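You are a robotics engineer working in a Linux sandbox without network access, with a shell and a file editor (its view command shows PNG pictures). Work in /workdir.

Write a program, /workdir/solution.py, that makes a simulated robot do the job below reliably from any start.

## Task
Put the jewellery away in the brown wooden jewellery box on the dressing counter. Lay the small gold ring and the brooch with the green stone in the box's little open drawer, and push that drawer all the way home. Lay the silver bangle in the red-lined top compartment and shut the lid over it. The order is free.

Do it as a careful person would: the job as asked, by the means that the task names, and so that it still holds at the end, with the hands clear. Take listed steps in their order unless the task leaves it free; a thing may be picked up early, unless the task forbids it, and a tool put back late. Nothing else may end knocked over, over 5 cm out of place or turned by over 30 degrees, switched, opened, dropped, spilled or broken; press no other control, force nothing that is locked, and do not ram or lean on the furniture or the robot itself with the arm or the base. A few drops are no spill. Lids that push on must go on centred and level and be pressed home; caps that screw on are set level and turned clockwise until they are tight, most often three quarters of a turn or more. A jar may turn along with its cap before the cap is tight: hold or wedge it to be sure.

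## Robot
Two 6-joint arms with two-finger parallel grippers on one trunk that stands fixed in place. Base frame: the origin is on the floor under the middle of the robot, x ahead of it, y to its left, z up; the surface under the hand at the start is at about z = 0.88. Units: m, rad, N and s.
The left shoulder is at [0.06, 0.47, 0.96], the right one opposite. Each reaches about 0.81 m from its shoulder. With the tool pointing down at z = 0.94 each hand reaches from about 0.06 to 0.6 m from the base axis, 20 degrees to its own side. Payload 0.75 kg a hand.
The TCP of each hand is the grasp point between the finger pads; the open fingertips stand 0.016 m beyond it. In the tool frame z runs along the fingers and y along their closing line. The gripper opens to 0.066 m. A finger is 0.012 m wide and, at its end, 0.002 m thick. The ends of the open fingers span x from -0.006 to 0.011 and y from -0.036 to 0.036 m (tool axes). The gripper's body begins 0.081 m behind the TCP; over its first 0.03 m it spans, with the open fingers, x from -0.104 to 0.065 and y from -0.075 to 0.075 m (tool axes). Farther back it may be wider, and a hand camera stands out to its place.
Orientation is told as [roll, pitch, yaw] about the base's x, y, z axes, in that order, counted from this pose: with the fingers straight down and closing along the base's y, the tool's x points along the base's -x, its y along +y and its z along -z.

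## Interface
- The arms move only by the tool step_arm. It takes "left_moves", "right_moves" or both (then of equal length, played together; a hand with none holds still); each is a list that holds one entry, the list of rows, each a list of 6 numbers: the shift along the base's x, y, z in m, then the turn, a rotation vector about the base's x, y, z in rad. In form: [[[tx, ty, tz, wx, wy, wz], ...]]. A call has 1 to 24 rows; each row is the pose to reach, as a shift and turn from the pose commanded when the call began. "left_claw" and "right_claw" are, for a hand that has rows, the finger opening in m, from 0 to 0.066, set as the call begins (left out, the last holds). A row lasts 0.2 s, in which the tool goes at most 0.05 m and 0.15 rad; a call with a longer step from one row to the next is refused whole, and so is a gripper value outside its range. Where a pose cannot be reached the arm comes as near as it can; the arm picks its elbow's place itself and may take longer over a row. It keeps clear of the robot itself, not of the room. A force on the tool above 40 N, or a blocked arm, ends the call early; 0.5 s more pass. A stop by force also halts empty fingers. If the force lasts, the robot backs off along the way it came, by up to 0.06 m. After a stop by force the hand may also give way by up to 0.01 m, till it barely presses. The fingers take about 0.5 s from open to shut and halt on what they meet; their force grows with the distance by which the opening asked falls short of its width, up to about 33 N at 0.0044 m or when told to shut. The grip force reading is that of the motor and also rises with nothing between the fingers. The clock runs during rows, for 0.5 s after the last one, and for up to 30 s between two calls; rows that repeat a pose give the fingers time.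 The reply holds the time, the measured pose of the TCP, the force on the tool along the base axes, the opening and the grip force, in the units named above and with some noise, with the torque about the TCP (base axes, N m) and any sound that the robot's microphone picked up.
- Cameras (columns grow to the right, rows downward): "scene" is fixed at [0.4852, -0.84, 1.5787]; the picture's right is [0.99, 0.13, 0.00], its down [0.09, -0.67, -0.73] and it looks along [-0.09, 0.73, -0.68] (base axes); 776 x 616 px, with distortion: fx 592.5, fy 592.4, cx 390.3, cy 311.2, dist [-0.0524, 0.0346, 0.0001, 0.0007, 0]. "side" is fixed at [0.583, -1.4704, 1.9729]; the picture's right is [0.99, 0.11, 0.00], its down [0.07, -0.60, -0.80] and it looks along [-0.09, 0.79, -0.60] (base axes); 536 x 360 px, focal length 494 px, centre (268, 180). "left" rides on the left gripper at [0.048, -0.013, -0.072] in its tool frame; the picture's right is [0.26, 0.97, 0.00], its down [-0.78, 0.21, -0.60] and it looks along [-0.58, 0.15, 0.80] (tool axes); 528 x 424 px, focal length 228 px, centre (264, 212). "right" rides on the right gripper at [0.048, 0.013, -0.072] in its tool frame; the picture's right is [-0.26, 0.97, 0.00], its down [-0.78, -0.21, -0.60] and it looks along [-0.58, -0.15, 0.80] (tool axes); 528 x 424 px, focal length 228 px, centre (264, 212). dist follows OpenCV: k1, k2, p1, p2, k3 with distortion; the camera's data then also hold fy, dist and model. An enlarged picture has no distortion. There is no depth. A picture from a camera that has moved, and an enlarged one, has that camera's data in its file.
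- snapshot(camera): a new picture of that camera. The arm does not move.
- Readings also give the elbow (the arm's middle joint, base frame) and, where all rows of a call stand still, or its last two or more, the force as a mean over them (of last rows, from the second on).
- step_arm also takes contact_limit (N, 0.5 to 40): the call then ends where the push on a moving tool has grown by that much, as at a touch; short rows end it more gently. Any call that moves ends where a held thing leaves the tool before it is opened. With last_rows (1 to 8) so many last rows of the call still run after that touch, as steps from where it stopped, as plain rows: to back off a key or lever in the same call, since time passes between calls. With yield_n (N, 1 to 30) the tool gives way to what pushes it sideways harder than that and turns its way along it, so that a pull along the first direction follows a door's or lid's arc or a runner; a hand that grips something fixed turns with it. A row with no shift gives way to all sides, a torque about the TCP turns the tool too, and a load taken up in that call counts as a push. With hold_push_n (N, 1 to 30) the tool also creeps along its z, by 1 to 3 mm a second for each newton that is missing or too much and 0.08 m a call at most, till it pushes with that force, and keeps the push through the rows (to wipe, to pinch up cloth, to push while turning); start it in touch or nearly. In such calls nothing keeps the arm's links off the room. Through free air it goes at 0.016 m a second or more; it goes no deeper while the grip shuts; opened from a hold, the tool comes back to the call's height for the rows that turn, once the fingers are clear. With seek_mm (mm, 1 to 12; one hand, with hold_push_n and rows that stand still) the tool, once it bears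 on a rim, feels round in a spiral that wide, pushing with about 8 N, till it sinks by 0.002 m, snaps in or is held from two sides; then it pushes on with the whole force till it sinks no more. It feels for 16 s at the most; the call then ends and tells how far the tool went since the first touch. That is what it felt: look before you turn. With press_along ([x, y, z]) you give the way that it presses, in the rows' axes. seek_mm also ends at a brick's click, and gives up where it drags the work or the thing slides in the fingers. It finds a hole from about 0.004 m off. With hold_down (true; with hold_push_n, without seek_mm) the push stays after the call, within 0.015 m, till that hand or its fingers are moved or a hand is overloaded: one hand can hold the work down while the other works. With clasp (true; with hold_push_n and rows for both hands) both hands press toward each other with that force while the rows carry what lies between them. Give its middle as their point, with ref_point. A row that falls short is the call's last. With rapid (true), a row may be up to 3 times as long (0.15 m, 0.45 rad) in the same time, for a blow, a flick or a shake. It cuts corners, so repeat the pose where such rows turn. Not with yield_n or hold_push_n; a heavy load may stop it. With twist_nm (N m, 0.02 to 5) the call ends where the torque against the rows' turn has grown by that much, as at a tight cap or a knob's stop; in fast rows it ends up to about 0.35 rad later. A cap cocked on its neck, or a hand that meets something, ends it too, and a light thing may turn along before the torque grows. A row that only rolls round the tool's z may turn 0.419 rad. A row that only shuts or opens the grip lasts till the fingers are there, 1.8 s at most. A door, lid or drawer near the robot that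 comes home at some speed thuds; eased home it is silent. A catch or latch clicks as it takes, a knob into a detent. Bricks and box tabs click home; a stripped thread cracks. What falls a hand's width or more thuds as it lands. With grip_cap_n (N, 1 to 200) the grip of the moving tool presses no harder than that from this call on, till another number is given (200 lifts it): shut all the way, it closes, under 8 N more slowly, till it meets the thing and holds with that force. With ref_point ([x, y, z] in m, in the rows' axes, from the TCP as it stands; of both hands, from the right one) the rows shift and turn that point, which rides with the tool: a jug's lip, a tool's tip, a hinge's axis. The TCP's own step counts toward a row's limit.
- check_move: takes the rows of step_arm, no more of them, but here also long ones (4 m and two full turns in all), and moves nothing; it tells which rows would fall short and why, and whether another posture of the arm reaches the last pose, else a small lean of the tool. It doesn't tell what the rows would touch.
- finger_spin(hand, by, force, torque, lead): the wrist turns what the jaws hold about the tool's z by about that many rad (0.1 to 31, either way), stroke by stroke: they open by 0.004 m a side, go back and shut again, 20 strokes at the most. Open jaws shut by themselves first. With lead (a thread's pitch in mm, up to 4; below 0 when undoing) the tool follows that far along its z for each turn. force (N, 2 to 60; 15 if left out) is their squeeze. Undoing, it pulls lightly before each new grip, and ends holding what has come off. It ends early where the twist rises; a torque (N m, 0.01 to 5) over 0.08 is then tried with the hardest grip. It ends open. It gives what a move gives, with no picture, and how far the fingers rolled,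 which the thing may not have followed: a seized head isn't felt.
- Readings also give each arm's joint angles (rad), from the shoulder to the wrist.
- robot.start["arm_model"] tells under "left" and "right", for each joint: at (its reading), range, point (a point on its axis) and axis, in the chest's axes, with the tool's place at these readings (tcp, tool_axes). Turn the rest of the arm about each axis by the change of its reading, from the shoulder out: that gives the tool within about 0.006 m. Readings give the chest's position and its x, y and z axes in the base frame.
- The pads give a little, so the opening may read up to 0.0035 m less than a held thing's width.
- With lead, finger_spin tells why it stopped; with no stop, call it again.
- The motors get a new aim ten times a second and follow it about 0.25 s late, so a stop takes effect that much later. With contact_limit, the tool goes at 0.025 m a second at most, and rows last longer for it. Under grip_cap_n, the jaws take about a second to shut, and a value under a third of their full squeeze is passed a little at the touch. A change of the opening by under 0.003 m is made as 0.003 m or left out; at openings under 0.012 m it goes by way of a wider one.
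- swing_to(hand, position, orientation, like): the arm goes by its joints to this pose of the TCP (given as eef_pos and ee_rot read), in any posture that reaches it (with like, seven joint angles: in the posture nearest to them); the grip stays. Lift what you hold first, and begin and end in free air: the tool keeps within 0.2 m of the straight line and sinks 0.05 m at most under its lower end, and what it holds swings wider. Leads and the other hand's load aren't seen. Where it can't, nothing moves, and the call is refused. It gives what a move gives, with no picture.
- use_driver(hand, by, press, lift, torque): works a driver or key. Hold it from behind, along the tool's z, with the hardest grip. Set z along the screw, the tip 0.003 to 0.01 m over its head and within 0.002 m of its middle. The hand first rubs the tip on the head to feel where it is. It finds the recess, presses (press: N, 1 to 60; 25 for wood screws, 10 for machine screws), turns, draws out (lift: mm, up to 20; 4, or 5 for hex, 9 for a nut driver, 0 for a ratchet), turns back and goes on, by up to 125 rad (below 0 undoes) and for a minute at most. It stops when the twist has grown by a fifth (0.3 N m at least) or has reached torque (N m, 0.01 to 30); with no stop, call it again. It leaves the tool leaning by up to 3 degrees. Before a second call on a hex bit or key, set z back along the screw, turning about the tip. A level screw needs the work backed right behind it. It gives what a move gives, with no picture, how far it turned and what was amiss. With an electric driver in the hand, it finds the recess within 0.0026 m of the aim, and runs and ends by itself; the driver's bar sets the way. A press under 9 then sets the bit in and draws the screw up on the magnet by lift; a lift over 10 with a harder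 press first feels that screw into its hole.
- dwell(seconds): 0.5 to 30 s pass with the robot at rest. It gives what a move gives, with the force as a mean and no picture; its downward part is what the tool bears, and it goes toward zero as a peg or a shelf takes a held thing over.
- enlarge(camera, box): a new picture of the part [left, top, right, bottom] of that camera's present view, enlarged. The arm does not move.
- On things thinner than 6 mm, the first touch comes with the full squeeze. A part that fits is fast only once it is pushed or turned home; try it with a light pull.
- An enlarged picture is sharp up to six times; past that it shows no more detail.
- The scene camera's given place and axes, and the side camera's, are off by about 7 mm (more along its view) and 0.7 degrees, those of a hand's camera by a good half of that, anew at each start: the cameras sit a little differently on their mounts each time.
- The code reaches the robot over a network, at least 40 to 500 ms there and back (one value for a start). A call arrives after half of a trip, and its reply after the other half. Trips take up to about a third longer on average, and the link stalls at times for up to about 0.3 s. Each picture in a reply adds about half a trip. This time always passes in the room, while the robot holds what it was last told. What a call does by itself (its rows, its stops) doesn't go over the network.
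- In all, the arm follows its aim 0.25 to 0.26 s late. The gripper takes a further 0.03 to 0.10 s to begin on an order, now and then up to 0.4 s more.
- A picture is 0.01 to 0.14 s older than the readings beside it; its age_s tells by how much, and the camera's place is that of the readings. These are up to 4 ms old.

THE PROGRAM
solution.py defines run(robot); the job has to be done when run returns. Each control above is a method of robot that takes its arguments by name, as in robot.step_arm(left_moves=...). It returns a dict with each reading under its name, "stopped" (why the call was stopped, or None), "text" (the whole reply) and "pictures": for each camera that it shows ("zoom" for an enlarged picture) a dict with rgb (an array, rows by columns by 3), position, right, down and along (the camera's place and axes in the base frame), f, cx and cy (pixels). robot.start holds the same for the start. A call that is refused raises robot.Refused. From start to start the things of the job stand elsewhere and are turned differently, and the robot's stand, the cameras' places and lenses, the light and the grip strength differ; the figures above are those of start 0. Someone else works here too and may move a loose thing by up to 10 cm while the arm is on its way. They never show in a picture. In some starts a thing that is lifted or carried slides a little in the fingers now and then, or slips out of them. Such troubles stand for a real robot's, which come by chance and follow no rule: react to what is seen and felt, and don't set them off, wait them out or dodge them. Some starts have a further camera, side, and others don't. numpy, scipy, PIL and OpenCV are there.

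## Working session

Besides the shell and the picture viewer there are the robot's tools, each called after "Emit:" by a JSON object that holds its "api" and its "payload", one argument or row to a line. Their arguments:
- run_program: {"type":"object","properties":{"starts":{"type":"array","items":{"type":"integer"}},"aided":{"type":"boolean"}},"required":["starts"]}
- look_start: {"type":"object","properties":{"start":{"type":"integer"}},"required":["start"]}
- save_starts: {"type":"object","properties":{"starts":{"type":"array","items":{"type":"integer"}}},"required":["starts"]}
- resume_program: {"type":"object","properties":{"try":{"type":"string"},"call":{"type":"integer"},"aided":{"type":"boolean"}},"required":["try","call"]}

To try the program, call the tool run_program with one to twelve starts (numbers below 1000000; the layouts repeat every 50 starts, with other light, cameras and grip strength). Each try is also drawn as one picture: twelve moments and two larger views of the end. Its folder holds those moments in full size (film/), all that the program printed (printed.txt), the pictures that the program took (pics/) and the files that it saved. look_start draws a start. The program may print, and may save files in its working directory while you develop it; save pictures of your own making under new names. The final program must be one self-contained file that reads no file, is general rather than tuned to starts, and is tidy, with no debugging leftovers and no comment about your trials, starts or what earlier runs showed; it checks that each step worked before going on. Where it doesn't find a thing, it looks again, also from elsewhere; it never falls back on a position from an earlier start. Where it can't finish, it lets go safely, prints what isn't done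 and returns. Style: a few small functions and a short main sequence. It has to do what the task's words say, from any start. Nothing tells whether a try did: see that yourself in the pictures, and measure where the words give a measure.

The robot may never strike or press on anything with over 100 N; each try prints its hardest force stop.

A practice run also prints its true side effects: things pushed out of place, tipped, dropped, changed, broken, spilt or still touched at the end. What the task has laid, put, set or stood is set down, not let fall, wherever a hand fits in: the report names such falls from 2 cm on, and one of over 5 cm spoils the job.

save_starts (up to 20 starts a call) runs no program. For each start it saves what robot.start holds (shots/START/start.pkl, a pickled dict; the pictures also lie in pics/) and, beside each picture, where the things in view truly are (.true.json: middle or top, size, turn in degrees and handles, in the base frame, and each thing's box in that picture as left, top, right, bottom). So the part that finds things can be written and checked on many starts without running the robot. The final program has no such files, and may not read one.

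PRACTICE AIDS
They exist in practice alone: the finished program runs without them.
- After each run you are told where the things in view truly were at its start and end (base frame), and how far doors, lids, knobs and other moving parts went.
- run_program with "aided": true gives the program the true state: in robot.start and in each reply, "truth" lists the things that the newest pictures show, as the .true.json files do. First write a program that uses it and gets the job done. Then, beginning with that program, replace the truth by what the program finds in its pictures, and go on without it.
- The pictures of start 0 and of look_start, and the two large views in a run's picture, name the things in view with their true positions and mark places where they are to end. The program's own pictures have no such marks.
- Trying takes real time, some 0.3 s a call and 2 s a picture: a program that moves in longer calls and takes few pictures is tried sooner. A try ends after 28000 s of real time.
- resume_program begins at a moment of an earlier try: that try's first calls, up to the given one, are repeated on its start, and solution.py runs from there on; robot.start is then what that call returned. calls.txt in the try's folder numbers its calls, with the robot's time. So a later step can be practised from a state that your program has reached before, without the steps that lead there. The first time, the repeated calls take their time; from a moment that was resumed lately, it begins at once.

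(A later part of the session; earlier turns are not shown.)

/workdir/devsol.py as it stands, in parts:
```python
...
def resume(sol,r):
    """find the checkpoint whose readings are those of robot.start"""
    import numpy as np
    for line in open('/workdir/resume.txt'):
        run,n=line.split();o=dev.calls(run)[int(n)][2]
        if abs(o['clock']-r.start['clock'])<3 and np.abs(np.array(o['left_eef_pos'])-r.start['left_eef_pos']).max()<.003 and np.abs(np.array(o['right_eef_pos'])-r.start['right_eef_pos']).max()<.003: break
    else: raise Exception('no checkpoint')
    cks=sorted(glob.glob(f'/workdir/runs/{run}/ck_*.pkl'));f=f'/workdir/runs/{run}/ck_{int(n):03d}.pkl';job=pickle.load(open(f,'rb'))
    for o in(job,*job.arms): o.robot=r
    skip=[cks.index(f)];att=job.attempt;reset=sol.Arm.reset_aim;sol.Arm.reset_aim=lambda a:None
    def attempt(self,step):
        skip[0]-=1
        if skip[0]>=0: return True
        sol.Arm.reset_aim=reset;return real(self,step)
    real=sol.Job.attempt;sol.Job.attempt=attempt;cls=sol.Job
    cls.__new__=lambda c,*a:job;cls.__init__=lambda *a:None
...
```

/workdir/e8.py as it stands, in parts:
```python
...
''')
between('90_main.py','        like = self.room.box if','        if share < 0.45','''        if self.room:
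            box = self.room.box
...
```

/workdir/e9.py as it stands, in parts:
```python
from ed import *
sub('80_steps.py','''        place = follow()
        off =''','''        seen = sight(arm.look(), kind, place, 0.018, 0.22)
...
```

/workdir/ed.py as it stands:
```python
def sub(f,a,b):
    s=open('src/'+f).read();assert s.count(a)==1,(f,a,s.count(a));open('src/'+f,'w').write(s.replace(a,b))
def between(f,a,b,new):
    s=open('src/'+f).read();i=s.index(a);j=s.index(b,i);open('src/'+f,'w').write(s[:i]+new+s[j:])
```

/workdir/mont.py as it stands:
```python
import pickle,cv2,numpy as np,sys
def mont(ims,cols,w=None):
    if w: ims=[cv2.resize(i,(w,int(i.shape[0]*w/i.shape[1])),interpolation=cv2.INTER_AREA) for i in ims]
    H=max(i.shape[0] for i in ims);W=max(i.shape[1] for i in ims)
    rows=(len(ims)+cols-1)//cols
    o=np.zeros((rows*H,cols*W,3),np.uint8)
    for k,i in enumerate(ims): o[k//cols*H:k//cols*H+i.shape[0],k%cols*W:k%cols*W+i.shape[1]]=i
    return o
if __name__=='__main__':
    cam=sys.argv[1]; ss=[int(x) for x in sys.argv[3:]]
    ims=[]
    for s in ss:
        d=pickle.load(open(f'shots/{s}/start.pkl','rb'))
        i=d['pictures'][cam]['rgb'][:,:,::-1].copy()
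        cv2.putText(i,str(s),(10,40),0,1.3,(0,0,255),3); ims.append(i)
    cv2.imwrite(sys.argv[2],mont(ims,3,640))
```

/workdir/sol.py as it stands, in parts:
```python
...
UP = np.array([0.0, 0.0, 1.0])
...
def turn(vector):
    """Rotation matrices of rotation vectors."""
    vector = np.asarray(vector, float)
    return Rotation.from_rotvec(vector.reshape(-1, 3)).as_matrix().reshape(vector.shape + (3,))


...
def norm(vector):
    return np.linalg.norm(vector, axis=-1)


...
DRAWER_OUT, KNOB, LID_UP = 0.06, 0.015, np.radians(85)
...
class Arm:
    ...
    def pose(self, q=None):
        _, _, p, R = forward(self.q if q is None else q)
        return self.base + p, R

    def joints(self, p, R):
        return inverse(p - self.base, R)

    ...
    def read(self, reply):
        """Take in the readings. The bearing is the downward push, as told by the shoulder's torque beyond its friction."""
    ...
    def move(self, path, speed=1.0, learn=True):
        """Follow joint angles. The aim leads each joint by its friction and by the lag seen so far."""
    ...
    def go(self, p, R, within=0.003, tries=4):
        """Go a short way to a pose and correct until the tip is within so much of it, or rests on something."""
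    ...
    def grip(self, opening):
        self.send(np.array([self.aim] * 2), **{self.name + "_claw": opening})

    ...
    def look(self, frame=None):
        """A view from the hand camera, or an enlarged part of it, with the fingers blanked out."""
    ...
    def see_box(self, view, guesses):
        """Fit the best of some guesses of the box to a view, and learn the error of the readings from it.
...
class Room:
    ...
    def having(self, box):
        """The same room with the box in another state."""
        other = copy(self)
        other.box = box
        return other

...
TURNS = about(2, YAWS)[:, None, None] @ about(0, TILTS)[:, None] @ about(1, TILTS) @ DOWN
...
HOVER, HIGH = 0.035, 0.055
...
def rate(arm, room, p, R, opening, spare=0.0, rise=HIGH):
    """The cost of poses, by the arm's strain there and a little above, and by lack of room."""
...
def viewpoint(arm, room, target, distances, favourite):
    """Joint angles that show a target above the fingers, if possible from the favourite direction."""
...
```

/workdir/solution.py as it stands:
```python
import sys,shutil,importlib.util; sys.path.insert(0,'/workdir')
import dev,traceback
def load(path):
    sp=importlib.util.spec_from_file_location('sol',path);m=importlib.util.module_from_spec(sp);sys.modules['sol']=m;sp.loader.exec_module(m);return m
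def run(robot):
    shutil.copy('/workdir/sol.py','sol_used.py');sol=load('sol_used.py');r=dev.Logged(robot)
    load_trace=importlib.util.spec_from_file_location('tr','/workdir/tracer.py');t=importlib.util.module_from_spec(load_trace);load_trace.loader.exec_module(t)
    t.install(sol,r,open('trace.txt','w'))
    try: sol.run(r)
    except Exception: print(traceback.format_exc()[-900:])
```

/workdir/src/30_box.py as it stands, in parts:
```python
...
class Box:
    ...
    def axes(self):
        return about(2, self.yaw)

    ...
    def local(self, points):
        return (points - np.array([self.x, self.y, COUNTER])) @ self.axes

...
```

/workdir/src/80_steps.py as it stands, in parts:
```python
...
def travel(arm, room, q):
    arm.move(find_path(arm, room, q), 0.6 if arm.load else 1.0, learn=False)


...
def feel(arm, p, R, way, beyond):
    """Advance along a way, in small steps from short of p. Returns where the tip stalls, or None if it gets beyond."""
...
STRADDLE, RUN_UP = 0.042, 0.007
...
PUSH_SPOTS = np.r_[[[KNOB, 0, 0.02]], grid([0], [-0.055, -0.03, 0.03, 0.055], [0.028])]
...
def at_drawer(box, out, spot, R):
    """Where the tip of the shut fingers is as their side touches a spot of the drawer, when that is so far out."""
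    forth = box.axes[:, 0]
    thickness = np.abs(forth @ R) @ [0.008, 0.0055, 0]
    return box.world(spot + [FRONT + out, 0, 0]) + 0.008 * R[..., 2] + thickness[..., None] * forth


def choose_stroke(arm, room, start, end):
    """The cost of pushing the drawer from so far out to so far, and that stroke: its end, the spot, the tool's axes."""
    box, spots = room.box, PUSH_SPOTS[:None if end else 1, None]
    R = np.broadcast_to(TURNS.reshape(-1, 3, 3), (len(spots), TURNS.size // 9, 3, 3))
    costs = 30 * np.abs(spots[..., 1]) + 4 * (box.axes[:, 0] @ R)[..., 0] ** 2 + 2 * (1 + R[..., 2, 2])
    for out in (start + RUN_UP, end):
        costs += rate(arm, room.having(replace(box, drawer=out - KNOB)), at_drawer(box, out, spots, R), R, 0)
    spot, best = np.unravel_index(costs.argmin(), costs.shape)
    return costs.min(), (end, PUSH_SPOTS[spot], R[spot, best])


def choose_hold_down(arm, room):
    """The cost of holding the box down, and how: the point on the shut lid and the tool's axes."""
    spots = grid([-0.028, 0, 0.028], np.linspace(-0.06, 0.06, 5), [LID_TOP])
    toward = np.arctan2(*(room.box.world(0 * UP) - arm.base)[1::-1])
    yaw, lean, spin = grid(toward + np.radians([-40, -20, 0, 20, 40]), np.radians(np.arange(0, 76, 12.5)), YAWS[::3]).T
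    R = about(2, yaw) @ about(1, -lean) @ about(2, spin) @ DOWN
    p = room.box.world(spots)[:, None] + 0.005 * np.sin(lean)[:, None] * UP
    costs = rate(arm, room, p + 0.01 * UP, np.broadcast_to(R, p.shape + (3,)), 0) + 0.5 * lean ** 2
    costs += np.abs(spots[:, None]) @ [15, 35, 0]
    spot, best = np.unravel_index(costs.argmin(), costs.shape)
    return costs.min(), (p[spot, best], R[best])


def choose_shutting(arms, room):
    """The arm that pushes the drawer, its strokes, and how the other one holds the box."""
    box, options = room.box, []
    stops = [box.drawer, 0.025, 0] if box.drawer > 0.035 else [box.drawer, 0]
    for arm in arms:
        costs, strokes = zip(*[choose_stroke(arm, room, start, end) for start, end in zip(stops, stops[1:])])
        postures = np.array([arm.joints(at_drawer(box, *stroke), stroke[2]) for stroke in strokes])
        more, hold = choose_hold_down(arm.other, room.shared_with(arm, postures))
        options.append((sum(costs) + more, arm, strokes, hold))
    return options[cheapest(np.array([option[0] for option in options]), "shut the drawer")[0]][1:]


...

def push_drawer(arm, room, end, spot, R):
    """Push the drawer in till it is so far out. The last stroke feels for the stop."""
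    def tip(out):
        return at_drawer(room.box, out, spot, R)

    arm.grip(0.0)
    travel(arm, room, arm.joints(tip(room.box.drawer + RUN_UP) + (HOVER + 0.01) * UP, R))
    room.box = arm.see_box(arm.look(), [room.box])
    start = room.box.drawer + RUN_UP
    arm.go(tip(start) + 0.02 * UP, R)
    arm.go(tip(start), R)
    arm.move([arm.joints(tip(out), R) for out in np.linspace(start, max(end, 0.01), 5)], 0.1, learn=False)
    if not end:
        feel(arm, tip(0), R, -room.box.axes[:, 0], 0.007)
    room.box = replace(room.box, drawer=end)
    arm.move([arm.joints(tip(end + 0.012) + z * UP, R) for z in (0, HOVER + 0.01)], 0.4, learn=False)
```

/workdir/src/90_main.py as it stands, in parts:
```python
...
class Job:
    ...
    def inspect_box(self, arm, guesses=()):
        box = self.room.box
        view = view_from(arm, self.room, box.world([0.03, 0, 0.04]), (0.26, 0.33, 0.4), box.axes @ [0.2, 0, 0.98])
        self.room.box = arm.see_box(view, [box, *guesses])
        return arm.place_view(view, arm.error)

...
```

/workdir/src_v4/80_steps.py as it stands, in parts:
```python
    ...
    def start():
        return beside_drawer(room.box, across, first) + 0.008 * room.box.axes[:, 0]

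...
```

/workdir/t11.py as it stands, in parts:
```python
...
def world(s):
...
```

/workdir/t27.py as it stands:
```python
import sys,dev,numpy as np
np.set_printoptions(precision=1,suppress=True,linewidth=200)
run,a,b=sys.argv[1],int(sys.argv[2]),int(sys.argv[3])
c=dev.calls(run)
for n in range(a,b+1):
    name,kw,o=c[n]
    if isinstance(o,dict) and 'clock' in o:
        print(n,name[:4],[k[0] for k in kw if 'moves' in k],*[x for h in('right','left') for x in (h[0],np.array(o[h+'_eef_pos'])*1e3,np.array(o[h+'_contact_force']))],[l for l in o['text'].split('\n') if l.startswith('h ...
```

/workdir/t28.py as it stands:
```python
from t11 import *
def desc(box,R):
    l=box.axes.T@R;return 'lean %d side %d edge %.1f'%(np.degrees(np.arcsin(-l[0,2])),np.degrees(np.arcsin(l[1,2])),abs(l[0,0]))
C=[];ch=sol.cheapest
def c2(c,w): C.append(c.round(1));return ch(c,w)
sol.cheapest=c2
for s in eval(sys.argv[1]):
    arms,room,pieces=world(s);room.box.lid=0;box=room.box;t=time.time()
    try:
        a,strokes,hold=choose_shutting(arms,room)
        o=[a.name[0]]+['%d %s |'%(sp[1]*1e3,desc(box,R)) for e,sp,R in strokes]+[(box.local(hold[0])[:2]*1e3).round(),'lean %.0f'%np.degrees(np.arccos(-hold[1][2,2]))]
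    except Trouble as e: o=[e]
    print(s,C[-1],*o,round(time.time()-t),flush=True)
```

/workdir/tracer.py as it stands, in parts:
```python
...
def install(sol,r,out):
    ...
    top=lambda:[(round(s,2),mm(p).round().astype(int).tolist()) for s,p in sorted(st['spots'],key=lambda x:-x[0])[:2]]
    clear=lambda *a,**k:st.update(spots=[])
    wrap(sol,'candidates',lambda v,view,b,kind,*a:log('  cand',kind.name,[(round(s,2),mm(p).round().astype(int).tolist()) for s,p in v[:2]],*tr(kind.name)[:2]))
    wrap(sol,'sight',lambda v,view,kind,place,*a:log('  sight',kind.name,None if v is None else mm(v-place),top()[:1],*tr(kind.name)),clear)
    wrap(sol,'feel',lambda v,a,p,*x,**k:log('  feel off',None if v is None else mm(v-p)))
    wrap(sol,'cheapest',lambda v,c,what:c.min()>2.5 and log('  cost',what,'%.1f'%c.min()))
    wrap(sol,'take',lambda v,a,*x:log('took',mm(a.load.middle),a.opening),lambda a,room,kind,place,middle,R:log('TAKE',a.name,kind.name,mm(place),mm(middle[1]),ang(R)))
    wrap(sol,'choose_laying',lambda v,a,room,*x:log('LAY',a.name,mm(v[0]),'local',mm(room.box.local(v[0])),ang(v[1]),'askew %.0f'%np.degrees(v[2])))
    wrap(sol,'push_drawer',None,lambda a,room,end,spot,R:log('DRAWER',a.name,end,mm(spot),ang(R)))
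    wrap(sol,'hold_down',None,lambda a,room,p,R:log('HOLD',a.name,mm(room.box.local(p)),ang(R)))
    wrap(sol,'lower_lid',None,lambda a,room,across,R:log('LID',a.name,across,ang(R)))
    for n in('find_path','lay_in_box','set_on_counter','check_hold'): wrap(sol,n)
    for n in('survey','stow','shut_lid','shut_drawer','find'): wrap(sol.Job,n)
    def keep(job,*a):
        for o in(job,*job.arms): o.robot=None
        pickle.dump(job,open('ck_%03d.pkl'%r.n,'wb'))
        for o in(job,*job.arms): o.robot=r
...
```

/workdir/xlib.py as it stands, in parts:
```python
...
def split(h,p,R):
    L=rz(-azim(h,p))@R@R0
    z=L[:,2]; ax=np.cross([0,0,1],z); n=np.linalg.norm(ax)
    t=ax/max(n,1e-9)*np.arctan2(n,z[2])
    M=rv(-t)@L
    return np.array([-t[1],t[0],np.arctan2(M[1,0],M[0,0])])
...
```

```bash
cd /workdir && cat > /tmp/e.py <<'E'
from ed import *
sub('80_steps.py','''    for out in (start + RUN_UP, end):
        costs += rate(''','''    for out, weight in ((start + RUN_UP, 1), (end, 3)):
        costs += weight * rate(''')
E
python3 /tmp/e.py && sh build.sh; python3 t28.py "[31,32,12]" & cat > t30.py <<'E'
from t11 import *
for s in range(40):
    arms,room,pieces=world(s);room.box.lid=0;room.box.drawer=0;box=room.box;o=[]
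    for a in arms:
        try:
            q=viewpoint(a,room,box.world([.06,0,.03]),(.24,.3,.36),box.axes@[.25,0,.97]);p,R=a.pose(q);c=box.local(p+R@a.lens)-[.0635,0,.02]
            o.append('%s %3d/%3d/%d'%(a.name[0],np.degrees(np.arctan2(c[0],c[2])),np.degrees(np.arctan2(c[1],c[2])),norm(c)*1e3))
        except Trouble: o.append('%s -'%a.name[0])
    print(s,*o,end=' || ' if s%3<2 else '\n',flush=True)
E
python3 t30.py; wait
```

```text
0 r  16/  2/248 l  10/ -7/249 || 1 r  12/ 21/248 l  16/  0/248 || 2 r  22/ 11/247 l  13/ -1/248
3 r  16/ -1/248 l   9/  0/249 || 4 r -18/ 13/250 l  16/  0/248 || 5 r   9/ -8/249 l   3/ 12/249
6 r  12/  4/248 l  12/ -3/248 || 7 r  -8/-18/249 l  10/  5/249 || 31 [964.1  25.6] l -55 lean 8 side -14 edge 0.0 | 0 lean 21 side -4 edge 0.2 | [-28.  -0.] lean 50 10
8 r  11/  6/248 l  16/ -1/248
9 r  24/  3/247 l   9/ -1/249 || 10 r   1/-19/249 l  15/  3/248 || 11 r -11/ -6/250 l  13/  6/248
12 r  -5/ -3/250 l  15/  5/248 || 13 r   0/  3/249 l  14/  1/248 || 32 [164.7  25.2] l -30 lean 7 side 0 edge 0.1 | 0 lean 15 side 14 edge 0.0 | [ -0. -60.] lean 63 8
14 r  15/  2/248 l  12/ -4/248
15 r  -5/  2/250 l  16/  2/248 || 16 r   0/  3/249 l  16/  3/248 || 17 r  14/  1/248 l   3/  1/249
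18 r  10/ 14/248 l   9/  0/249 || 19 r   1/-19/249 l  11/  1/249 || 20 r  22/  9/247 l  16/ -1/248
12 [3406.7    3.8] l 30 lean 10 side -12 edge 0.2 | 0 lean 19 side -25 edge 0.1 | [0. 0.] lean 25 9
21 r  -7/  9/250 l  12/ -1/248 || 22 r -17/-22/249 l  11/  2/249 || 23 r -26/ -9/250 l  14/  0/248
24 r  18/ -5/248 l  10/  4/249 || 25 r  16/  3/248 l   9/ -1/249 || 26 r  16/  1/248 l  11/ -6/248
27 r  11/ 12/248 l  15/ -5/248 || 28 r -17/-23/249 l  10/  5/249 || 29 r  10/ 22/248 l  12/ -2/248
30 r  -5/ 20/249 l  12/ -2/248 || 31 r   0/-19/249 l  10/  0/249 || 32 r  12/-23/248 l  10/  4/249
33 r  18/  0/248 l   8/ -3/249 || 34 r  15/  5/248 l  15/ -3/248 || 35 r  13/ -7/248 l  -1/ -3/250
36 r  -4/-19/249 l  11/  4/249 || 37 r  16/  3/248 l   9/ -2/249 || 38 r  -5/  3/250 l  16/ -1/248
39 r  11/ -2/249 l   3/  0/249 || 
```

```bash
cd /workdir && cat > /tmp/e.py <<'E'
from ed import *
between('80_steps.py','def choose_stroke','def choose_hold_down','''def choose_stroke(arm, room, start, end):
    """The cost of pushing the drawer from so far out to so far, and that stroke: its end, spot, first and last axes."""
    box, spots, R = room.box, PUSH_SPOTS[:None if end else 1, None], TURNS.reshape(-1, 3, 3)
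    starts, ends = (rate(arm, room.having(replace(box, drawer=out - KNOB)), at_drawer(box, out, spots, R),
                         np.broadcast_to(R, (len(spots),) + R.shape), 0)
                    + 15 * np.abs(spots[..., 1]) + 2 * (box.axes[:, 0] @ R)[:, 0] ** 2 + 1 + R[:, 2, 2]
                    for out in (start + RUN_UP, end))
    spot = (starts.min(1) + ends.min(1)).argmin()
    last = (ends[spot] + 0.5 * np.minimum(starts[spot], 5)).argmin()
    costs = starts[spot] + (Rotation.from_matrix(R @ R[last].T).magnitude() / 0.4) ** 2
    return costs.min() + ends[spot, last], (end, PUSH_SPOTS[spot], R[costs.argmin()], R[last])


''')
sub('80_steps.py','''np.array([arm.joints(at_drawer(box, *stroke), stroke[2]) for stroke in strokes])''','''np.array([arm.joints(at_drawer(box, end, spot, R), R) for end, spot, _, R in strokes])''')
s=open('src/80_steps.py').read();i=s.index('def push_drawer')
open('src/80_steps.py','w').write(s[:i]+'''def push_drawer(arm, room, end, spot, first, last):
    """Push the drawer in till it is so far out. The last stroke feels for the stop."""
    def tip(out, R):
        return at_drawer(room.box, out, spot, R)

    arm.grip(0.0)
    travel(arm, room, arm.joints(tip(room.box.drawer + RUN_UP, first) + (HOVER + 0.01) * UP, first))
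    room.box = arm.see_box(arm.look(), [room.box])
    outs = np.linspace(room.box.drawer + RUN_UP, max(end, 0.01), 5)
    turns = turn(np.linspace(0, 1, 5)[:, None] * Rotation.from_matrix(last @ first.T).as_rotvec()) @ first
    for height in (0.02, 0):
        arm.go(tip(outs[0], first) + height * UP, first)
    arm.move([arm.joints(tip(out, R), R) for out, R in zip(outs, turns)], 0.1, learn=False)
    if not end:
        feel(arm, tip(0, last), last, -room.box.axes[:, 0], 0.007)
    room.box = replace(room.box, drawer=end)
    arm.move([arm.joints(tip(end + RUN_UP, last) + z * UP, last) for z in (0, HOVER + 0.01)], 0.4, learn=False)
''')
sub('90_main.py','''box.world([0.03, 0, 0.04]), (0.26, 0.33, 0.4), box.axes @ [0.2, 0, 0.98])''','''box.world([0.05, 0, 0.035]), (0.25, 0.32, 0.39), box.axes @ [0.25, 0, 0.97])''')
E
python3 /tmp/e.py && sh build.sh; sed -i "s/lambda a,room,end,spot,R:log('DRAWER',a.name,end,mm(spot),ang(R))/lambda a,room,end,spot,F,R:log('DRAWER',a.name,end,mm(spot),ang(F),ang(R))/" tracer.py; sed -i "s/\['%d %s |'%(sp\[1\]\*1e3,desc(box,R)) for e,sp,R in strokes\]/['%d %s > %s |'%(sp[1]*1e3,desc(box,F),desc(box,R)) for e,sp,F,R in strokes]/; s/'lean %d side %d edge %.1f'/'%d,%d,%.1f'/" t28.py;  python3 t28.py "[31,32,12,5]" & python3 t28.py "[19,2,1,29]"; wait; cp devsol.py solution.py
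```

```text
19 [26.7  2.2] l 0 -7,14,0.0 > 0,22,0.0 | 0 15,-6,0.0 > 22,-6,0.0 | [-28.  -0.] lean 63 13
31 [114.6   2.4] l -30 0,-7,0.1 > 7,-7,0.0 | 0 7,-7,0.0 > 22,-6,0.0 | [-28.  -0.] lean 50 13
32 [23.7  4.7] l -30 0,0,0.1 > 7,0,0.1 | 0 7,7,0.0 > 21,-8,0.1 | [-28. -30.] lean 63 7
2 [   3.3 2279.3] r 0 50,-17,0.0 > 50,-17,0.0 | 0 30,-31,0.1 > 36,-30,0.2 | [0. 0.] lean 0 8
1 [6.8 2.8] l 0 0,-14,0.0 > 0,-14,0.0 | 0 25,-31,0.0 > 25,-31,0.0 | [-28.  30.] lean 63 7
12 [598.2   2.4] l 30 10,-12,0.2 > 10,-12,0.2 | 0 12,-27,0.1 > 19,-25,0.1 | [0. 0.] lean 25 8
5 [ 1.9 19.8] r -30 0,7,0.0 > 7,7,0.0 | 0 14,15,0.1 > 21,15,0.1 | [0. 0.] lean 38 9
29 [8.9 1.8] l 0 -8,-6,0.1 > -1,-7,0.1 | 0 16,-27,0.0 > 22,-27,0.1 | [-28.  -0.] lean 50 10
```

```bash
cd /workdir && cat > /tmp/e.py <<'E'
from ed import *
sub('80_steps.py','tip(room.box.drawer + RUN_UP, first) + (HOVER + 0.01) * UP, first))','tip(room.box.drawer + RUN_UP, first) - 0.05 * first[:, 2], first))')
sub('80_steps.py','''    for height in (0.02, 0):
        arm.go(tip(outs[0], first) + height * UP, first)''','''    for back in (0.022, 0):
        arm.go(tip(outs[0], first) - back * first[:, 2], first)''')
sub('80_steps.py','tip(end + RUN_UP, last) + z * UP, last) for z in (0, HOVER + 0.01)]','tip(end + RUN_UP, last) - back * last[:, 2], last) for back in (0, 0.05)]')
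E
python3 /tmp/e.py && sh build.sh
```

```text
(no output)
```

Emit:
{"api": "resume_program", "payload": {
  "try": "012_start16",
  "call": 188,
  "aided": true
}}

```text
start 16: the program ran to its end; ended at 283 s after 0 calls; force stops 0; side effects: none; picture: runs/013_start16/film.png
truly, at the start (base frame, m): ring middle [0.525, -0.345, 0.887], turned 180.0 degrees; jewel box drawer top [0.328, 0.008, 0.891], turned 176.0 degrees; brooch middle [0.502, -0.307, 0.887], turned -160.0 degrees; jewellery box drawer middle [0.328, 0.008, 0.895], slid to 0.06 (shut 0.0, open 0.06); bangle middle [0.51, -0.41, 0.888], turned -180.0 degrees; jewel box top [0.323, -0.056, 0.919], turned 176.0 degrees; jewellery box lid middle [0.319, -0.104, 1.0], turned to 85.0 degrees (shut 0.0, open 85.0); jewellery box middle [0.323, -0.056, 0.914], turned 176.0 degrees; heated roller middle [0.52, 0.51, 0.91], turned -180.0 degrees; gel brush middle [0.472, -0.13, 0.888], turned -178.0 degrees; nail gel pot middle [0.54, -0.185, 0.891], turned 180.0 degrees; heated roller set switch middle [0.574, 0.501, 0.9], slid to -0.0 (shut 0.0, open 0.012); trinket dish middle [0.51, -0.365, 0.887], turned -90.0 degrees; heated roller middle [0.623, 0.465, 0.95], turned 180.0 degrees; heated roller middle [0.623, 0.517, 0.95], turned 180.0 degrees; nail tip card middle [0.518, -0.09, 0.885], turned -90.0 degrees
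truly, at the end (base frame, m): ring middle [0.311, 0.019, 0.894], turned 31.0 degrees; jewel box drawer top [0.327, 0.001, 0.891], turned 176.0 degrees; brooch middle [0.357, 0.006, 0.894], turned -167.0 degrees; jewellery box drawer middle [0.327, 0.002, 0.895], slid to 0.06 (shut 0.0, open 0.06); bangle middle [0.3, -0.061, 0.923], turned 145.0 degrees; jewel box top [0.323, -0.062, 0.919], turned 176.0 degrees; jewellery box lid middle [0.323, -0.059, 0.953], turned to -0.0 degrees (shut 0.0, open 85.0); jewellery box middle [0.323, -0.062, 0.914], turned 176.0 degrees; gel brush middle [0.472, -0.13, 0.888], turned -178.0 degrees; wax pot middle [0.515, 0.08, 0.908], turned -90.0 degrees; nail tip card middle [0.518, -0.09, 0.885], turned -90.0 degrees; wax warmer dial middle [0.572, 0.08, 0.91], turned to 0.0 degrees (shut 0.0, open 120.0); nail gel pot middle [0.54, -0.185, 0.891], turned 180.0 degrees; wax warmer lid middle [0.662, 0.08, 1.004], turned to -0.0 degrees (shut 0.0, open 105.0); nail lamp button middle [0.64, -0.17, 0.969], slid to -0.0 (shut 0.0, open 0.003); wax pot middle [0.664, 0.08, 0.967], turned -90.0 degrees
truly, parts that move: jewellery box drawer slides from 0 (shut) to 60 (open) mm: 60 at the start, 60 to 60 on the way, 60 at the end; jewellery box lid turns from 0 (shut) to 85 (open) degrees: 85 at the start, -0 to 85 on the way, -0 at the end; heated roller set switch slides from 0 (shut) to 12 (open) mm: -0 at the start, -0 to -0 on the way, -0 at the end; toothpaste pump pump slides from 0 (shut) to 12 (open) mm: -0 at the start, -0 to -0 on the way, -0 at the end; heated roller set lid turns from 0 (shut) to 95 (open) degrees: -0 at the start, -0 to -0 on the way, -0 at the end; straightener arm turns from 0 (shut) to 8 (open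) degrees: -0 at the start, -0 to -0 on the way, -0 at the end; wax warmer dial turns from 0 (shut) to 120 (open) degrees: 0 at the start, 0 to 0 on the way, 0 at the end; nail lamp button slides from 0 (shut) to 3 (open) mm: -0 at the start, -0 to -0 on the way, -0 at the end
Traceback (most recent call last):
  File "solution.py", line 26, in run
    if robot.start['clock']>1: resume(sol,r)
                               ~~~~~~^^^^^^^
  File "solution.py", line 10, in resume
    if abs(o['clock']-r.start['clock'])<3 and np.abs(np.array(o['left_eef_pos'])-r.start['left_eef_pos']).max()<.003 and np.abs(np.array(o['right_eef_pos'])-r.start['right_eef_pos']).max()<.003: break
           ~^^^^^^^^^
KeyError: 'clock'
```

```bash
cd /workdir && python3 - <<'E'
s=open('devsol.py').read()
a=s.index("    import numpy as np");b=s.index("    cks=")
s=s[:a]+'''    import os
    lines=[l.split() for l in open('/workdir/resume.txt')]
    run,n=[l for l in lines if l[0].split('_')[1]==os.getcwd().split('_')[-1]][0] if '_start' in os.getcwd() else lines[0]
    if 'clock' not in r.last: r.last={'clock':0}
'''+s[b:]
s=s.replace("if robot.start['clock']>1:","if robot.start.get('clock',9)>1:")
open('devsol.py','w').write(s)
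E
cp devsol.py solution.py; (grep start16 resume.txt; grep -v start16 resume.txt) > /tmp/r && cp /tmp/r resume.txt
```

```text
(no output)
```

Emit:
{"api": "resume_program", "payload": {
  "try": "012_start16",
  "call": 188,
  "aided": true
}}

```text
start 16: the program ran to its end; ended at 661 s after 162 calls; force stops 6, the hardest at 40 N; side effects: none; picture: runs/014_start16/film.png
truly, at the start (base frame, m): ring middle [0.525, -0.345, 0.887], turned 180.0 degrees; jewel box drawer top [0.328, 0.008, 0.891], turned 176.0 degrees; brooch middle [0.502, -0.307, 0.887], turned -160.0 degrees; jewellery box drawer middle [0.328, 0.008, 0.895], slid to 0.06 (shut 0.0, open 0.06); bangle middle [0.51, -0.41, 0.888], turned -180.0 degrees; jewel box top [0.323, -0.056, 0.919], turned 176.0 degrees; jewellery box lid middle [0.319, -0.104, 1.0], turned to 85.0 degrees (shut 0.0, open 85.0); jewellery box middle [0.323, -0.056, 0.914], turned 176.0 degrees; heated roller middle [0.52, 0.51, 0.91], turned -180.0 degrees; gel brush middle [0.472, -0.13, 0.888], turned -178.0 degrees; nail gel pot middle [0.54, -0.185, 0.891], turned 180.0 degrees; heated roller set switch middle [0.574, 0.501, 0.9], slid to -0.0 (shut 0.0, open 0.012); trinket dish middle [0.51, -0.365, 0.887], turned -90.0 degrees; heated roller middle [0.623, 0.465, 0.95], turned 180.0 degrees; heated roller middle [0.623, 0.517, 0.95], turned 180.0 degrees; nail tip card middle [0.518, -0.09, 0.885], turned -90.0 degrees
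truly, at the end (base frame, m): ring middle [0.323, -0.059, 0.894], turned 23.0 degrees; brooch middle [0.368, -0.077, 0.894], turned -174.0 degrees; jewellery box drawer middle [0.337, -0.08, 0.895], slid to 0.0 (shut 0.0, open 0.06); jewellery box lid middle [0.337, -0.081, 0.953], turned to -0.0 degrees (shut 0.0, open 85.0); toothpaste pump pump middle [0.515, -0.777, 1.027], slid to -0.0 (shut 0.0, open 0.012); rinse bowl middle [0.518, -0.595, 0.91], turned -180.0 degrees; toothpaste pump middle [0.52, -0.78, 0.943], turned -120.0 degrees; heated roller middle [0.52, 0.51, 0.91], turned -180.0 degrees; night guard middle [0.532, -0.705, 0.885], turned -100.0 degrees
truly, parts that move: jewellery box drawer slides from 0 (shut) to 60 (open) mm: 60 at the start, -0 to 60 on the way, 0 at the end; jewellery box lid turns from 0 (shut) to 85 (open) degrees: 85 at the start, -0 to 85 on the way, -0 at the end; heated roller set switch slides from 0 (shut) to 12 (open) mm: -0 at the start, -0 to -0 on the way, -0 at the end; wax warmer dial turns from 0 (shut) to 120 (open) degrees: 0 at the start, 0 to 0 on the way, 0 at the end; wax warmer lid turns from 0 (shut) to 105 (open) degrees: -0 at the start, -0 to -0 on the way, -0 at the end; nail lamp button slides from 0 (shut) to 3 (open) mm: -0 at the start, -0 to -0 on the way, -0 at the end; toothpaste pump pump slides from 0 (shut) to 12 (open) mm: -0 at the start, -0 to -0 on the way, -0 at the end; ultrasonic cleaner lid turns from 0 (shut) to 105 (open) degrees: -0 at the start, -0 to -0 on the way, -0 at the end
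Trouble: the left arm was stopped: stopped in row 1 (left hand): the force on the tool passed its limit at 40 N (the readings are from after the stop); the commanded pose is now the measured one.
Trouble: the left arm was stopped: stopped in row 8 (left hand): the force on the tool passed its limit at 40 N (the readings are from after the stop); the commanded pose is now the measured one.
Trouble: the left arm was stopped: stopped in row 7 (left hand): the force on the tool passed its limit at 40 N (the readings are from after the stop); the commanded pose is now the measured one.
Trouble: the left arm was stopped: stopped in row 8 (left hand): the force on the tool passed its limit at 40 N (the readings are from after the stop); the commanded pose is now the measured one.
Trouble: the left arm was stopped: stopped in row 7 (left hand): the force on the tool passed its limit at 40 N (the readings are from after the stop); the commanded pose is now the measured one.
Trouble: the left arm was stopped: stopped in row 7 (left hand): the force on the tool passed its limit at 40 N (the readings are from after the stop); the commanded pose is now the measured one.
Not done: shut the drawer.
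```

```bash
cd /workdir && ls runs | tail -3 && grep -v ' box \[' runs/014_start16/trace.txt | cut -c1-170 | head -75
```

```text
012_start38
013_start16
014_start16
  2 291.8     mv r 36 tip [ 181.2 -634.  1137.1] e [-4.3  3.6  6.2] F [ 7. -7.  9.] bear -21.1 bend 1.60
  2 291.8 HOLD right [-28.   -0.   79.6] (yaw 147 roll -25 pitch 0)
  3 300.5     grip 0.0 19.8
  5 306.9     mv r 36 tip [ 323.3 -102.8  998.9] e [ 2.6 -2.7  4.2] F [ -8. -11.  -4.] bear -12.3 bend 1.56
  6 308.0     mv r 1 tip [ 322.4 -101.5  978.1] e [ 1.7 -1.5  5.5] F [2. 2. 8.] bear -3.4 bend 1.61
  7 308.9     mv r 1 tip [ 321.6 -100.5  974. ] e [ 1.  -0.5  1.4] F [ -8. -12.  -4.] bear -12.8 bend 1.61
  8 309.8     mv r 1 tip [ 320.7 -100.3  971.2] e [-0.  -0.3  1.5] F [2. 1. 7.] bear -3.6 bend 1.61
  9 310.7     mv r 1 tip [ 320.8 -100.   968. ] e [0.1 0.1 1.4] F [0. 3. 8.] bear -3.0 bend 1.62
 10 311.6     mv r 1 tip [ 320.5 -100.5  965.1] e [-0.1 -0.4  1.4] F [0. 2. 7.] bear -3.5 bend 1.62
 11 312.5     mv r 1 tip [321.5 -99.4 963.6] e [0.8 0.7 3. ] F [ 1.  5. 12.] bear 1.1 bend 1.63
 11 312.5   feel off [0. 0. 1.]
 12 313.4     mv r 1 tip [321.5 -99.4 963.6] e [-0.  0.  0.] F [-4. -3.  3.] bear -5.9 bend 1.63
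 13 316.5 DRAWER left 0.025 [15.  0. 20.] (yaw -0 roll 0 pitch 0) (yaw -0 roll 0 pitch 0)
 14 318.0     grip 0.0 19.7
 15 324.7     mv l 41 tip [330.8  65.7 946.2] e [0.1 1.6 4.2] F [-13.  17.  -2.] bear -13.0 bend 1.06
 16 324.7   see_box l [0.65, 0.99, 0.99] dtip [-0.1  0.  -0.4] [329.  -68.2] yaw 85.8 drawer 60.0 lid 0.4 T [323. -62.] 86.0 0.06 -0.0
 17 327.9     mv l 1 tip [338.1  67.3 919. ] e [-1.  -0.7  5. ] F [ 2. -4.  7.] bear -2.9 bend 1.11
 18 328.9     mv l 1 tip [339.2  67.9 915.5] e [ 0.1 -0.1  1.5] F [-13.  16.  -4.] bear -14.5 bend 1.10
 19 330.1     mv l 1 tip [339.7  68.1 893.5] e [0.5 0.1 1.5] F [ 3. -4.  6.] bear -3.0 bend 1.14
 20 333.1     mv l 5 tip [336.9  29.2 891.4] e [ 0.9  3.1 -0.6] F [-15.  25.  -2.] bear -13.7 bend 0.95
 21 334.9     mv l 2 tip [335.7  32.3 936.3] e [-0.8 -0.7 -5.7] F [ -2.   1. -10.] bear -18.3 bend 0.87
 21 334.9 DRAWER left 0 [15.  0. 20.] (yaw -0 roll -22 pitch 0) (yaw -0 roll -22 pitch 0)
 22 336.1     grip 0.0 20.3
 23 338.8     mv l 8 tip [337.7  48.  937.5] e [ 1.2 -0.7 -1.3] F [ 12. -15.   1.] bear -7.7 bend 1.35
 24 338.8   see_box l [0.75] dtip [ 0.4  1.3 -0.3] [329.  -68.6] yaw 85.9 drawer 23.7 lid 0.2 T [323. -62.] 86.0 0.0209 -0.0
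 25 340.8     mv l 1 tip [334.   38.7 910.8] e [-2.2  2.4 -2.1] F [-6.  8.  2.] bear -8.6 bend 1.37
 26 341.8     mv l 1 tip [337.2  34.4 914.3] e [ 1.  -1.9  1.3] F [-12.  14.  -2.] bear -11.7 bend 1.36
 27 342.9     mv l 1 tip [336.2  27.7 894. ] e [ 0.1 -0.3  1.4] F [ 4. -3.  6.] bear -3.4 bend 1.37
 28 345.0     mv l 5 tip [336.4   9.8 892.7] e [1.7 2.4 0.1] F [-14.  21.   0.] bear -10.3 bend 1.28
 29 345.9     mv l 1 tip [336.4   9.3 892.7] e [1.7 2.  0.1] F [-13.  18.   0.] bear -10.0 bend 1.28
 30 346.8     mv l 1 tip [336.    6.4 892.7] e [1.6 2.1 0.1] F [-13.  21.   1.] bear -9.9 bend 1.27
 31 347.7     mv l 1 tip [335.9   2.9 892.6] e [1.7 1.6 0. ] F [-12.  21.   0.] bear -10.1 bend 1.26
 32 348.6     mv l 1 tip [335.7  -0.4 893. ] e [1.7 1.3 0.4] F [-13.  21.   0.] bear -10.5 bend 1.25
 33 349.5     mv l 1 tip [335.7  -0.8 892.7] e [1.9 3.9 0.1] F [-15.  27.   2.] bear -8.7 bend 1.24
 34 350.4     mv l 1 tip [335.8  -0.8 892.7] e [2.2 6.8 0.1] F [-18.  34.   5.] bear -6.8 bend 1.23
 35 351.3     mv l 1 tip [339.1  -4.7 892.9] e [5.8 5.9 0.3] F [-15.  32.   3.] bear -8.5 bend 1.20
 36 352.2     mv l 1 tip [340.6  -6.7 893. ] e [7.4 6.9 0.4] F [-14.  34.   5.] bear -7.0 bend 1.19
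 37 353.3 TROUBLE in send the left arm was stopped: stopped in row 1 (left hand): the force on the tool passed its limit at 40 N (the readings are from after the stop); t
 38 354.8     mv r 1 tip [ 330.2  -94.8 1006.5] e [7.1 1.7 8.2] F [ 0. -1. -9.] bear -17.9 bend 1.57
 40 357.2     mv l 1 tip [343.8 -10.8 934.9] e [ 1.7 -3.   7.3] F [-1.  2. -9.] bear -16.9 bend 1.11
 43 368.1     mv r 39 tip [ 183.  -634.7 1134.9] e [-2.5  2.9  4. ] F [ 6. -5. 10.] bear -18.9 bend 1.60
 44 373.3     mv l 47 tip [ 186.1  625.4 1136.4] e [-0.  -2.2  4.8] F [8. 6. 8.] bear -19.9 bend 1.59
 45 373.3 HOLD right [ 0.   0.  80.5] (yaw 75 roll 0 pitch -38)
 46 380.1     grip 0.0 19.8
 47 384.4     mv r 36 tip [327.2 -89.1 995.9] e [ 0.2 -2.9  0.4] F [ 0. -1.  4.] bear -6.0 bend 1.65
 48 385.5     mv r 1 tip [326.  -86.6 974.9] e [-0.9 -0.3  1.4] F [1. 2. 6.] bear -4.0 bend 1.69
 49 386.4     mv r 1 tip [326.5 -86.1 970.7] e [-0.5  0.2  0.2] F [2. 2. 6.] bear -4.1 bend 1.71
 50 387.3     mv r 1 tip [326.  -86.6 968.3] e [-0.9 -0.3  0.8] F [1. 0. 6.] bear -4.3 bend 1.72
 51 388.2     mv r 1 tip [326.7 -85.4 967.2] e [-0.2  0.8  2.6] F [1. 1. 9.] bear -1.8 bend 1.72
 52 389.1     mv r 1 tip [327.  -84.5 967.1] e [0.  1.7 5.6] F [ 2.  0. 10.] bear -0.0 bend 1.72
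 53 390.0     mv r 1 tip [327.4 -83.9 967. ] e [0.5 2.3 8.5] F [ 3.  2. 15.] bear 4.5 bend 1.73
 53 390.0   feel off [0.  0.  3.5]
 54 390.9     mv r 1 tip [327.2 -83.7 967.2] e [-0.2  0.3  0.2] F [3. 1. 8.] bear -2.3 bend 1.73
 55 394.1 DRAWER left 0 [15.  0. 20.] (yaw 180 roll 22 pitch -7) (yaw 180 roll 22 pitch -7)
 56 395.2     grip 0.0 0.1
 58 402.4     mv l 36 tip [342.9  34.6 937.9] e [ 0.7 -0.5 -0.6] F [-12.  14.  -0.] bear -10.6 bend 1.22
 59 402.4   see_box l [0.46, 0.8, 0.8] dtip [ 0.4 -0.5  3.2] [ 323.3 -107.2] yaw 83.9 drawer 27.2 lid 0.0 T [328. -73.] 84.0 0.0 -0.0
 60 405.4     mv l 1 tip [335.9   0.4 912.5] e [-0.3 -0.3 -0.3] F [-11.  16.   0.] bear -10.6 bend 1.13
 61 406.5     mv l 1 tip [334.8  -7.5 895.8] e [1.5 0.2 3.1] F [ 1.  2. 11.] bear 1.5 bend 1.14
 62 408.6 TROUBLE in send the left arm was stopped: stopped in row 8 (left hand): the force on the tool passed its limit at 40 N (the readings are from after the stop); t
 63 410.1     mv r 1 tip [ 332.8  -77.9 1010.3] e [3.9 2.9 8.4] F [ 1. -0. -9.] bear -18.3 bend 1.69
 65 412.6     mv l 1 tip [338.4 -15.7 939. ] e [ 1.6 -2.4  7.9] F [-2.  3. -9.] bear -17.0 bend 1.02
 67 420.6     mv r 39 tip [ 185.  -634.6 1134.4] e [-0.5  3.1  3.5] F [ 6. -6. 10.] bear -20.2 bend 1.60
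 69 427.8     mv l 36 tip [ 185.5  624.1 1135.9] e [-0.1 -3.1  3.9] F [6. 7. 8.] bear -21.0 bend 1.60
 70 427.8 HOLD right [ 0.   0.  79.6] (yaw 164 roll -25 pitch 0)
 71 435.5     grip 0.0 20.2
 73 442.4     mv r 36 tip [ 323.5 -108.7  995.2] e [ 0.5 -0.8  0.6] F [-7. -9. -2.] bear -12.0 bend 1.55
 74 443.6     mv r 1 tip [ 323.2 -108.3  973.5] e [ 0.3 -0.4  0.9] F [2. 3. 7.] bear -4.3 bend 1.60
 75 444.4     mv r 1 tip [ 322.8 -108.2  969.5] e [-0.1 -0.3 -0.1] F [3. 3. 6.] bear -4.9 bend 1.61
 76 445.3     mv r 1 tip [ 322.8 -108.1  966.8] e [-0.2 -0.2  0.2] F [2. 2. 7.] bear -3.9 bend 1.62
 77 446.3     mv r 1 tip [ 322.8 -107.9  963.5] e [-0.2 -0.  -0.1] F [2. 1. 8.] bear -2.8 bend 1.63
 78 447.2     mv r 1 tip [ 323.2 -107.3  963.6] e [0.2 0.6 2.9] F [ 3.  1. 10.] bear -0.4 bend 1.63
 79 448.1     mv r 1 tip [ 323.6 -106.7  963.5] e [0.6 1.2 5.8] F [ 3.  2. 15.] bear 3.9 bend 1.63
 79 448.1   feel off [0.  0.  0.8]
 80 449.1     mv r 1 tip [ 324.  -106.2  963.4] e [ 0.4  0.6 -0.1] F [ 5.  3. 12.] bear 0.9 bend 1.63
```

```bash
cd /workdir && python3 t27.py 014_start16 6 36
```

```text
6 step ['r'] r [316.  -97.5 991.2] [1.8 2.2 7.5] l [ 185.7  622.9 1145.2] [0.8 0.  0.2] []
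7 step ['r'] r [315.3 -96.4 987.2] [ -7.5 -12.4  -4.5] l [ 185.7  622.9 1145.2] [-0.1  0.2  0. ] []
8 step ['r'] r [314.3 -96.1 984.3] [2.5 0.8 7.3] l [ 185.7  622.9 1145.2] [1.1 0.1 0.2] []
9 step ['r'] r [314.5 -95.8 981.1] [0.1 2.7 7.9] l [ 185.7  622.9 1145.2] [ 0.1  1.1 -0.1] []
10 step ['r'] r [314.3 -96.3 978.2] [0.1 1.8 7.4] l [ 185.7  622.9 1145.2] [0.1 0.5 0. ] []
11 step ['r'] r [315.3 -95.3 976.7] [ 1.1  4.9 12.1] l [ 185.7  622.9 1145.2] [ 1.   0.6 -1.7] []
12 step ['r'] r [315.3 -95.3 976.7] [-3.5 -2.9  3.2] l [ 185.7  622.9 1145.2] [ 0.  -0.1  0.4] []
13 step ['r'] r [317.  -92.9 976.3] [ 0.3  2.  21.8] l [ 185.7  622.9 1145.2] [0.2 0.7 0.4] []
14 step ['l'] r [317.  -92.9 976.3] [-0.2  1.  20.1] l [ 185.7  622.9 1145.3] [-1.5  0.2 -2.2] []
15 step ['l'] r [317.1 -92.9 976.3] [-1.5  0.4 20.4] l [333.8  74.5 951.3] [-12.9  17.1  -2.4] []
17 step ['l'] r [317.1 -93.  976.3] [-1.9  0.3 19.4] l [341.   76.4 924.5] [ 2.4 -3.8  6.9] []
18 step ['l'] r [317.1 -93.  976.3] [-1.9 -0.8 20.1] l [342.2  76.9 921. ] [-13.4  16.5  -3.9] []
19 step ['l'] r [317.1 -93.  976.3] [-2.5 -0.9 19. ] l [342.5  77.4 899. ] [ 3.3 -3.8  6.5] []
20 step ['l'] r [317.2 -93.  976.2] [-2.6 -1.1 20.2] l [340.2  38.7 896.6] [-14.7  25.1  -2.2] []
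21 step ['l'] r [317.2 -93.  976.3] [-2.5 -1.5 20.3] l [339.4  41.1 941.5] [ -1.9   1.4 -10.2] []
22 step ['l'] r [317.2 -93.  976.3] [-2.7 -2.9 20.8] l [339.9  40.5 943.3] [ -1.1   1.  -10.2] []
23 step ['l'] r [317.2 -93.  976.3] [-2.8 -3.2 19.5] l [342.   62.2 942.3] [ 11.6 -15.    1.2] []
25 step ['l'] r [317.2 -92.9 976.3] [-1.9 -2.7 21.6] l [338.   52.  915.8] [-6.1  8.2  2. ] []
26 step ['l'] r [317.2 -92.9 976.3] [-3.4 -1.8 20.8] l [341.1  47.9 919.1] [-11.7  14.3  -1.7] []
27 step ['l'] r [317.2 -92.9 976.3] [-2.6 -2.1 20.6] l [340.2  41.5 898.8] [ 3.5 -3.   5.6] []
28 step ['l'] r [317.3 -93.  976.2] [-3.3 -3.1 20.2] l [340.5  23.6 897.3] [-14.3  21.3   0.4] []
29 step ['l'] r [317.3 -93.  976.2] [-4.3 -2.6 20.1] l [340.5  23.2 897.3] [-12.8  18.4   0.4] []
30 step ['l'] r [317.3 -93.  976.2] [-3.3 -2.4 20.2] l [340.2  20.3 897.2] [-12.7  21.    1.1] []
31 step ['l'] r [317.3 -93.  976.2] [-3.3 -3.7 20. ] l [340.1  16.9 897.1] [-11.8  20.7   0.4] []
32 step ['l'] r [317.3 -93.  976.2] [-2.1 -2.7 19.9] l [339.9  13.6 897.4] [-13.   20.8   0. ] []
33 step ['l'] r [317.4 -93.1 976.2] [-2.9 -3.6 19.4] l [339.9  13.1 897.2] [-15.2  27.2   2.4] []
34 step ['l'] r [317.5 -93.3 976.1] [-2.8 -4.4 19.9] l [340.   12.9 897.2] [-17.9  34.1   4.9] []
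35 step ['l'] r [319.2 -94.3 976.3] [-1.7 -4.6 17.6] l [343.3   9.1 897.3] [-15.3  32.4   2.9] []
36 step ['l'] r [320.2 -94.8 976.3] [ 0.3 -2.8 20.9] l [344.7   7.1 897.4] [-14.1  33.5   4.6] []
```

```bash
cd /workdir && grep -E ' box \[|see_box' runs/014_start16/trace.txt | cut -c1-170 | head -32; ls runs/014_start16/pics | grep png | tr '\n' ' '; cat m.py
```

```text
 16 324.7   see_box l [0.65, 0.99, 0.99] dtip [-0.1  0.  -0.4] [329.  -68.2] yaw 85.8 drawer 60.0 lid 0.4 T [323. -62.] 86.0 0.06 -0.0
 24 338.8   see_box l [0.75] dtip [ 0.4  1.3 -0.3] [329.  -68.6] yaw 85.9 drawer 23.7 lid 0.2 T [323. -62.] 86.0 0.0209 -0.0
 45 373.3 box [ 323.1 -100.9] yaw 84.7 drawer 23.1 lid 0.0 share 0.55 T [327. -73.] 84.0 0.0 -0.0
 45 373.3 box [ 323.  -100.9] yaw 84.8 drawer 23.1 lid 0.0 share 0.54 T [327. -73.] 84.0 0.0 -0.0
 45 373.3 box [ 321.1 -100.1] yaw 85.6 drawer 22.3 lid 85.0 share 0.41 T [327. -73.] 84.0 0.0 -0.0
 45 373.3 box [326.9 -86.2] yaw 84.7 drawer 30.0 lid 0.5 share 0.66 T [327. -73.] 84.0 0.0 -0.0
 45 373.3 box [ 323.  -101.1] yaw 84.7 drawer 23.3 lid 0.0 share 0.55 T [327. -73.] 84.0 0.0 -0.0
 45 373.3 box [ 322.9 -101.1] yaw 84.8 drawer 23.3 lid 0.0 share 0.56 T [327. -73.] 84.0 0.0 -0.0
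 45 373.3 box [361.8  49.9] yaw 84.6 drawer 23.7 lid 85.0 share 0.10 T [327. -73.] 84.0 0.0 -0.0
 45 373.3 box [ 320.4 -107.6] yaw 84.9 drawer 29.8 lid 0.1 share 0.48 T [327. -73.] 84.0 0.0 -0.0
 59 402.4   see_box l [0.46, 0.8, 0.8] dtip [ 0.4 -0.5  3.2] [ 323.3 -107.2] yaw 83.9 drawer 27.2 lid 0.0 T [328. -73.] 84.0 0.0 -0.0
 70 427.8 box [ 322.8 -108. ] yaw 84.2 drawer 27.1 lid 0.0 share 0.50 T [329. -76.] 83.0 0.0 -0.0
 70 427.8 box [ 322.8 -108. ] yaw 84.2 drawer 27.1 lid 0.0 share 0.50 T [329. -76.] 83.0 0.0 -0.0
 70 427.8 box [ 321.9 -106.9] yaw 85.1 drawer 26.4 lid 85.0 share 0.37 T [329. -76.] 83.0 0.0 -0.0
 70 427.8 box [ 322.2 -110.7] yaw 84.0 drawer 29.9 lid 0.0 share 0.47 T [329. -76.] 83.0 0.0 -0.0
 70 427.8 box [ 323.  -107.9] yaw 84.2 drawer 27.0 lid 0.0 share 0.52 T [329. -76.] 83.0 0.0 -0.0
 70 427.8 box [ 323.  -107.9] yaw 84.2 drawer 27.0 lid 0.0 share 0.52 T [329. -76.] 83.0 0.0 -0.0
 70 427.8 box [364.2  46.8] yaw 83.6 drawer 27.2 lid 85.0 share 0.10 T [329. -76.] 83.0 0.0 -0.0
 70 427.8 box [ 322.3 -110.6] yaw 84.1 drawer 29.8 lid 0.0 share 0.48 T [329. -76.] 83.0 0.0 -0.0
 84 461.4   see_box l [0.55, 0.89, 0.89] dtip [-0.4  0.3 -2. ] [ 332.3 -107.2] yaw 83.2 drawer 26.9 lid 1.3 T [330. -76.] 83.0 0.0 -0.0
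 95 488.0 box [ 324.6 -110.4] yaw 83.1 drawer 26.8 lid 1.2 share 0.49 T [331. -79.] 82.0 0.0 -0.0
 95 488.0 box [ 324.8 -110.3] yaw 83.1 drawer 26.7 lid 0.0 share 0.54 T [331. -79.] 82.0 0.0 -0.0
 95 488.0 box [ 321.9 -107.3] yaw 82.3 drawer 25.4 lid 85.0 share 0.38 T [331. -79.] 82.0 0.0 -0.0
 95 488.0 box [ 323.7 -113.5] yaw 83.0 drawer 29.9 lid 1.2 share 0.48 T [331. -79.] 82.0 0.0 -0.0
 95 488.0 box [ 324.6 -110.4] yaw 83.2 drawer 26.7 lid 1.2 share 0.49 T [331. -79.] 82.0 0.0 -0.0
 95 488.0 box [ 324.9 -110.2] yaw 83.1 drawer 26.7 lid 0.0 share 0.54 T [331. -79.] 82.0 0.0 -0.0
 95 488.0 box [364.2  44.3] yaw 82.8 drawer 26.9 lid 85.0 share 0.11 T [331. -79.] 82.0 0.0 -0.0
 95 488.0 box [ 323.7 -113.5] yaw 82.9 drawer 29.9 lid 1.2 share 0.48 T [331. -79.] 82.0 0.0 -0.0
108 521.0   see_box l [0.8] dtip [-3.  -1.5 -3.3] [ 325.2 -109.7] yaw 82.5 drawer 27.7 lid 0.3 T [332. -79.] 82.0 0.0 -0.0
119 546.5 box [ 325.9 -113.9] yaw 81.9 drawer 27.6 lid 0.3 share 0.50 T [333. -82.] 81.0 0.0 -0.0
119 546.5 box [ 326.  -113.8] yaw 82.0 drawer 27.6 lid 0.0 share 0.52 T [333. -82.] 81.0 0.0 -0.0
119 546.5 box [ 323.8 -111. ] yaw 81.2 drawer 26.5 lid 85.0 share 0.39 T [333. -82.] 81.0 0.0 -0.0
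223_zoom.png 241_left.png 250_left.png 273_scene.png 288_left.png 300_scene.png 315_left.png 327_scene.png 341_left.png 352_scene.png 366_left.png 377_scene.png 391_left.png import sys,cv2
from mont import mont
# m.py out cols width files...
ims=[cv2.imread(f) for f in sys.argv[4:]]
w=int(sys.argv[3])
cv2.imwrite(sys.argv[1],mont(ims,int(sys.argv[2]),w or None))
```

```bash
cd /workdir && python3 m.py v/a.png 2 0 runs/014_start16/pics/{241,250,288,341}_left.png
```

```text
(no output)
```

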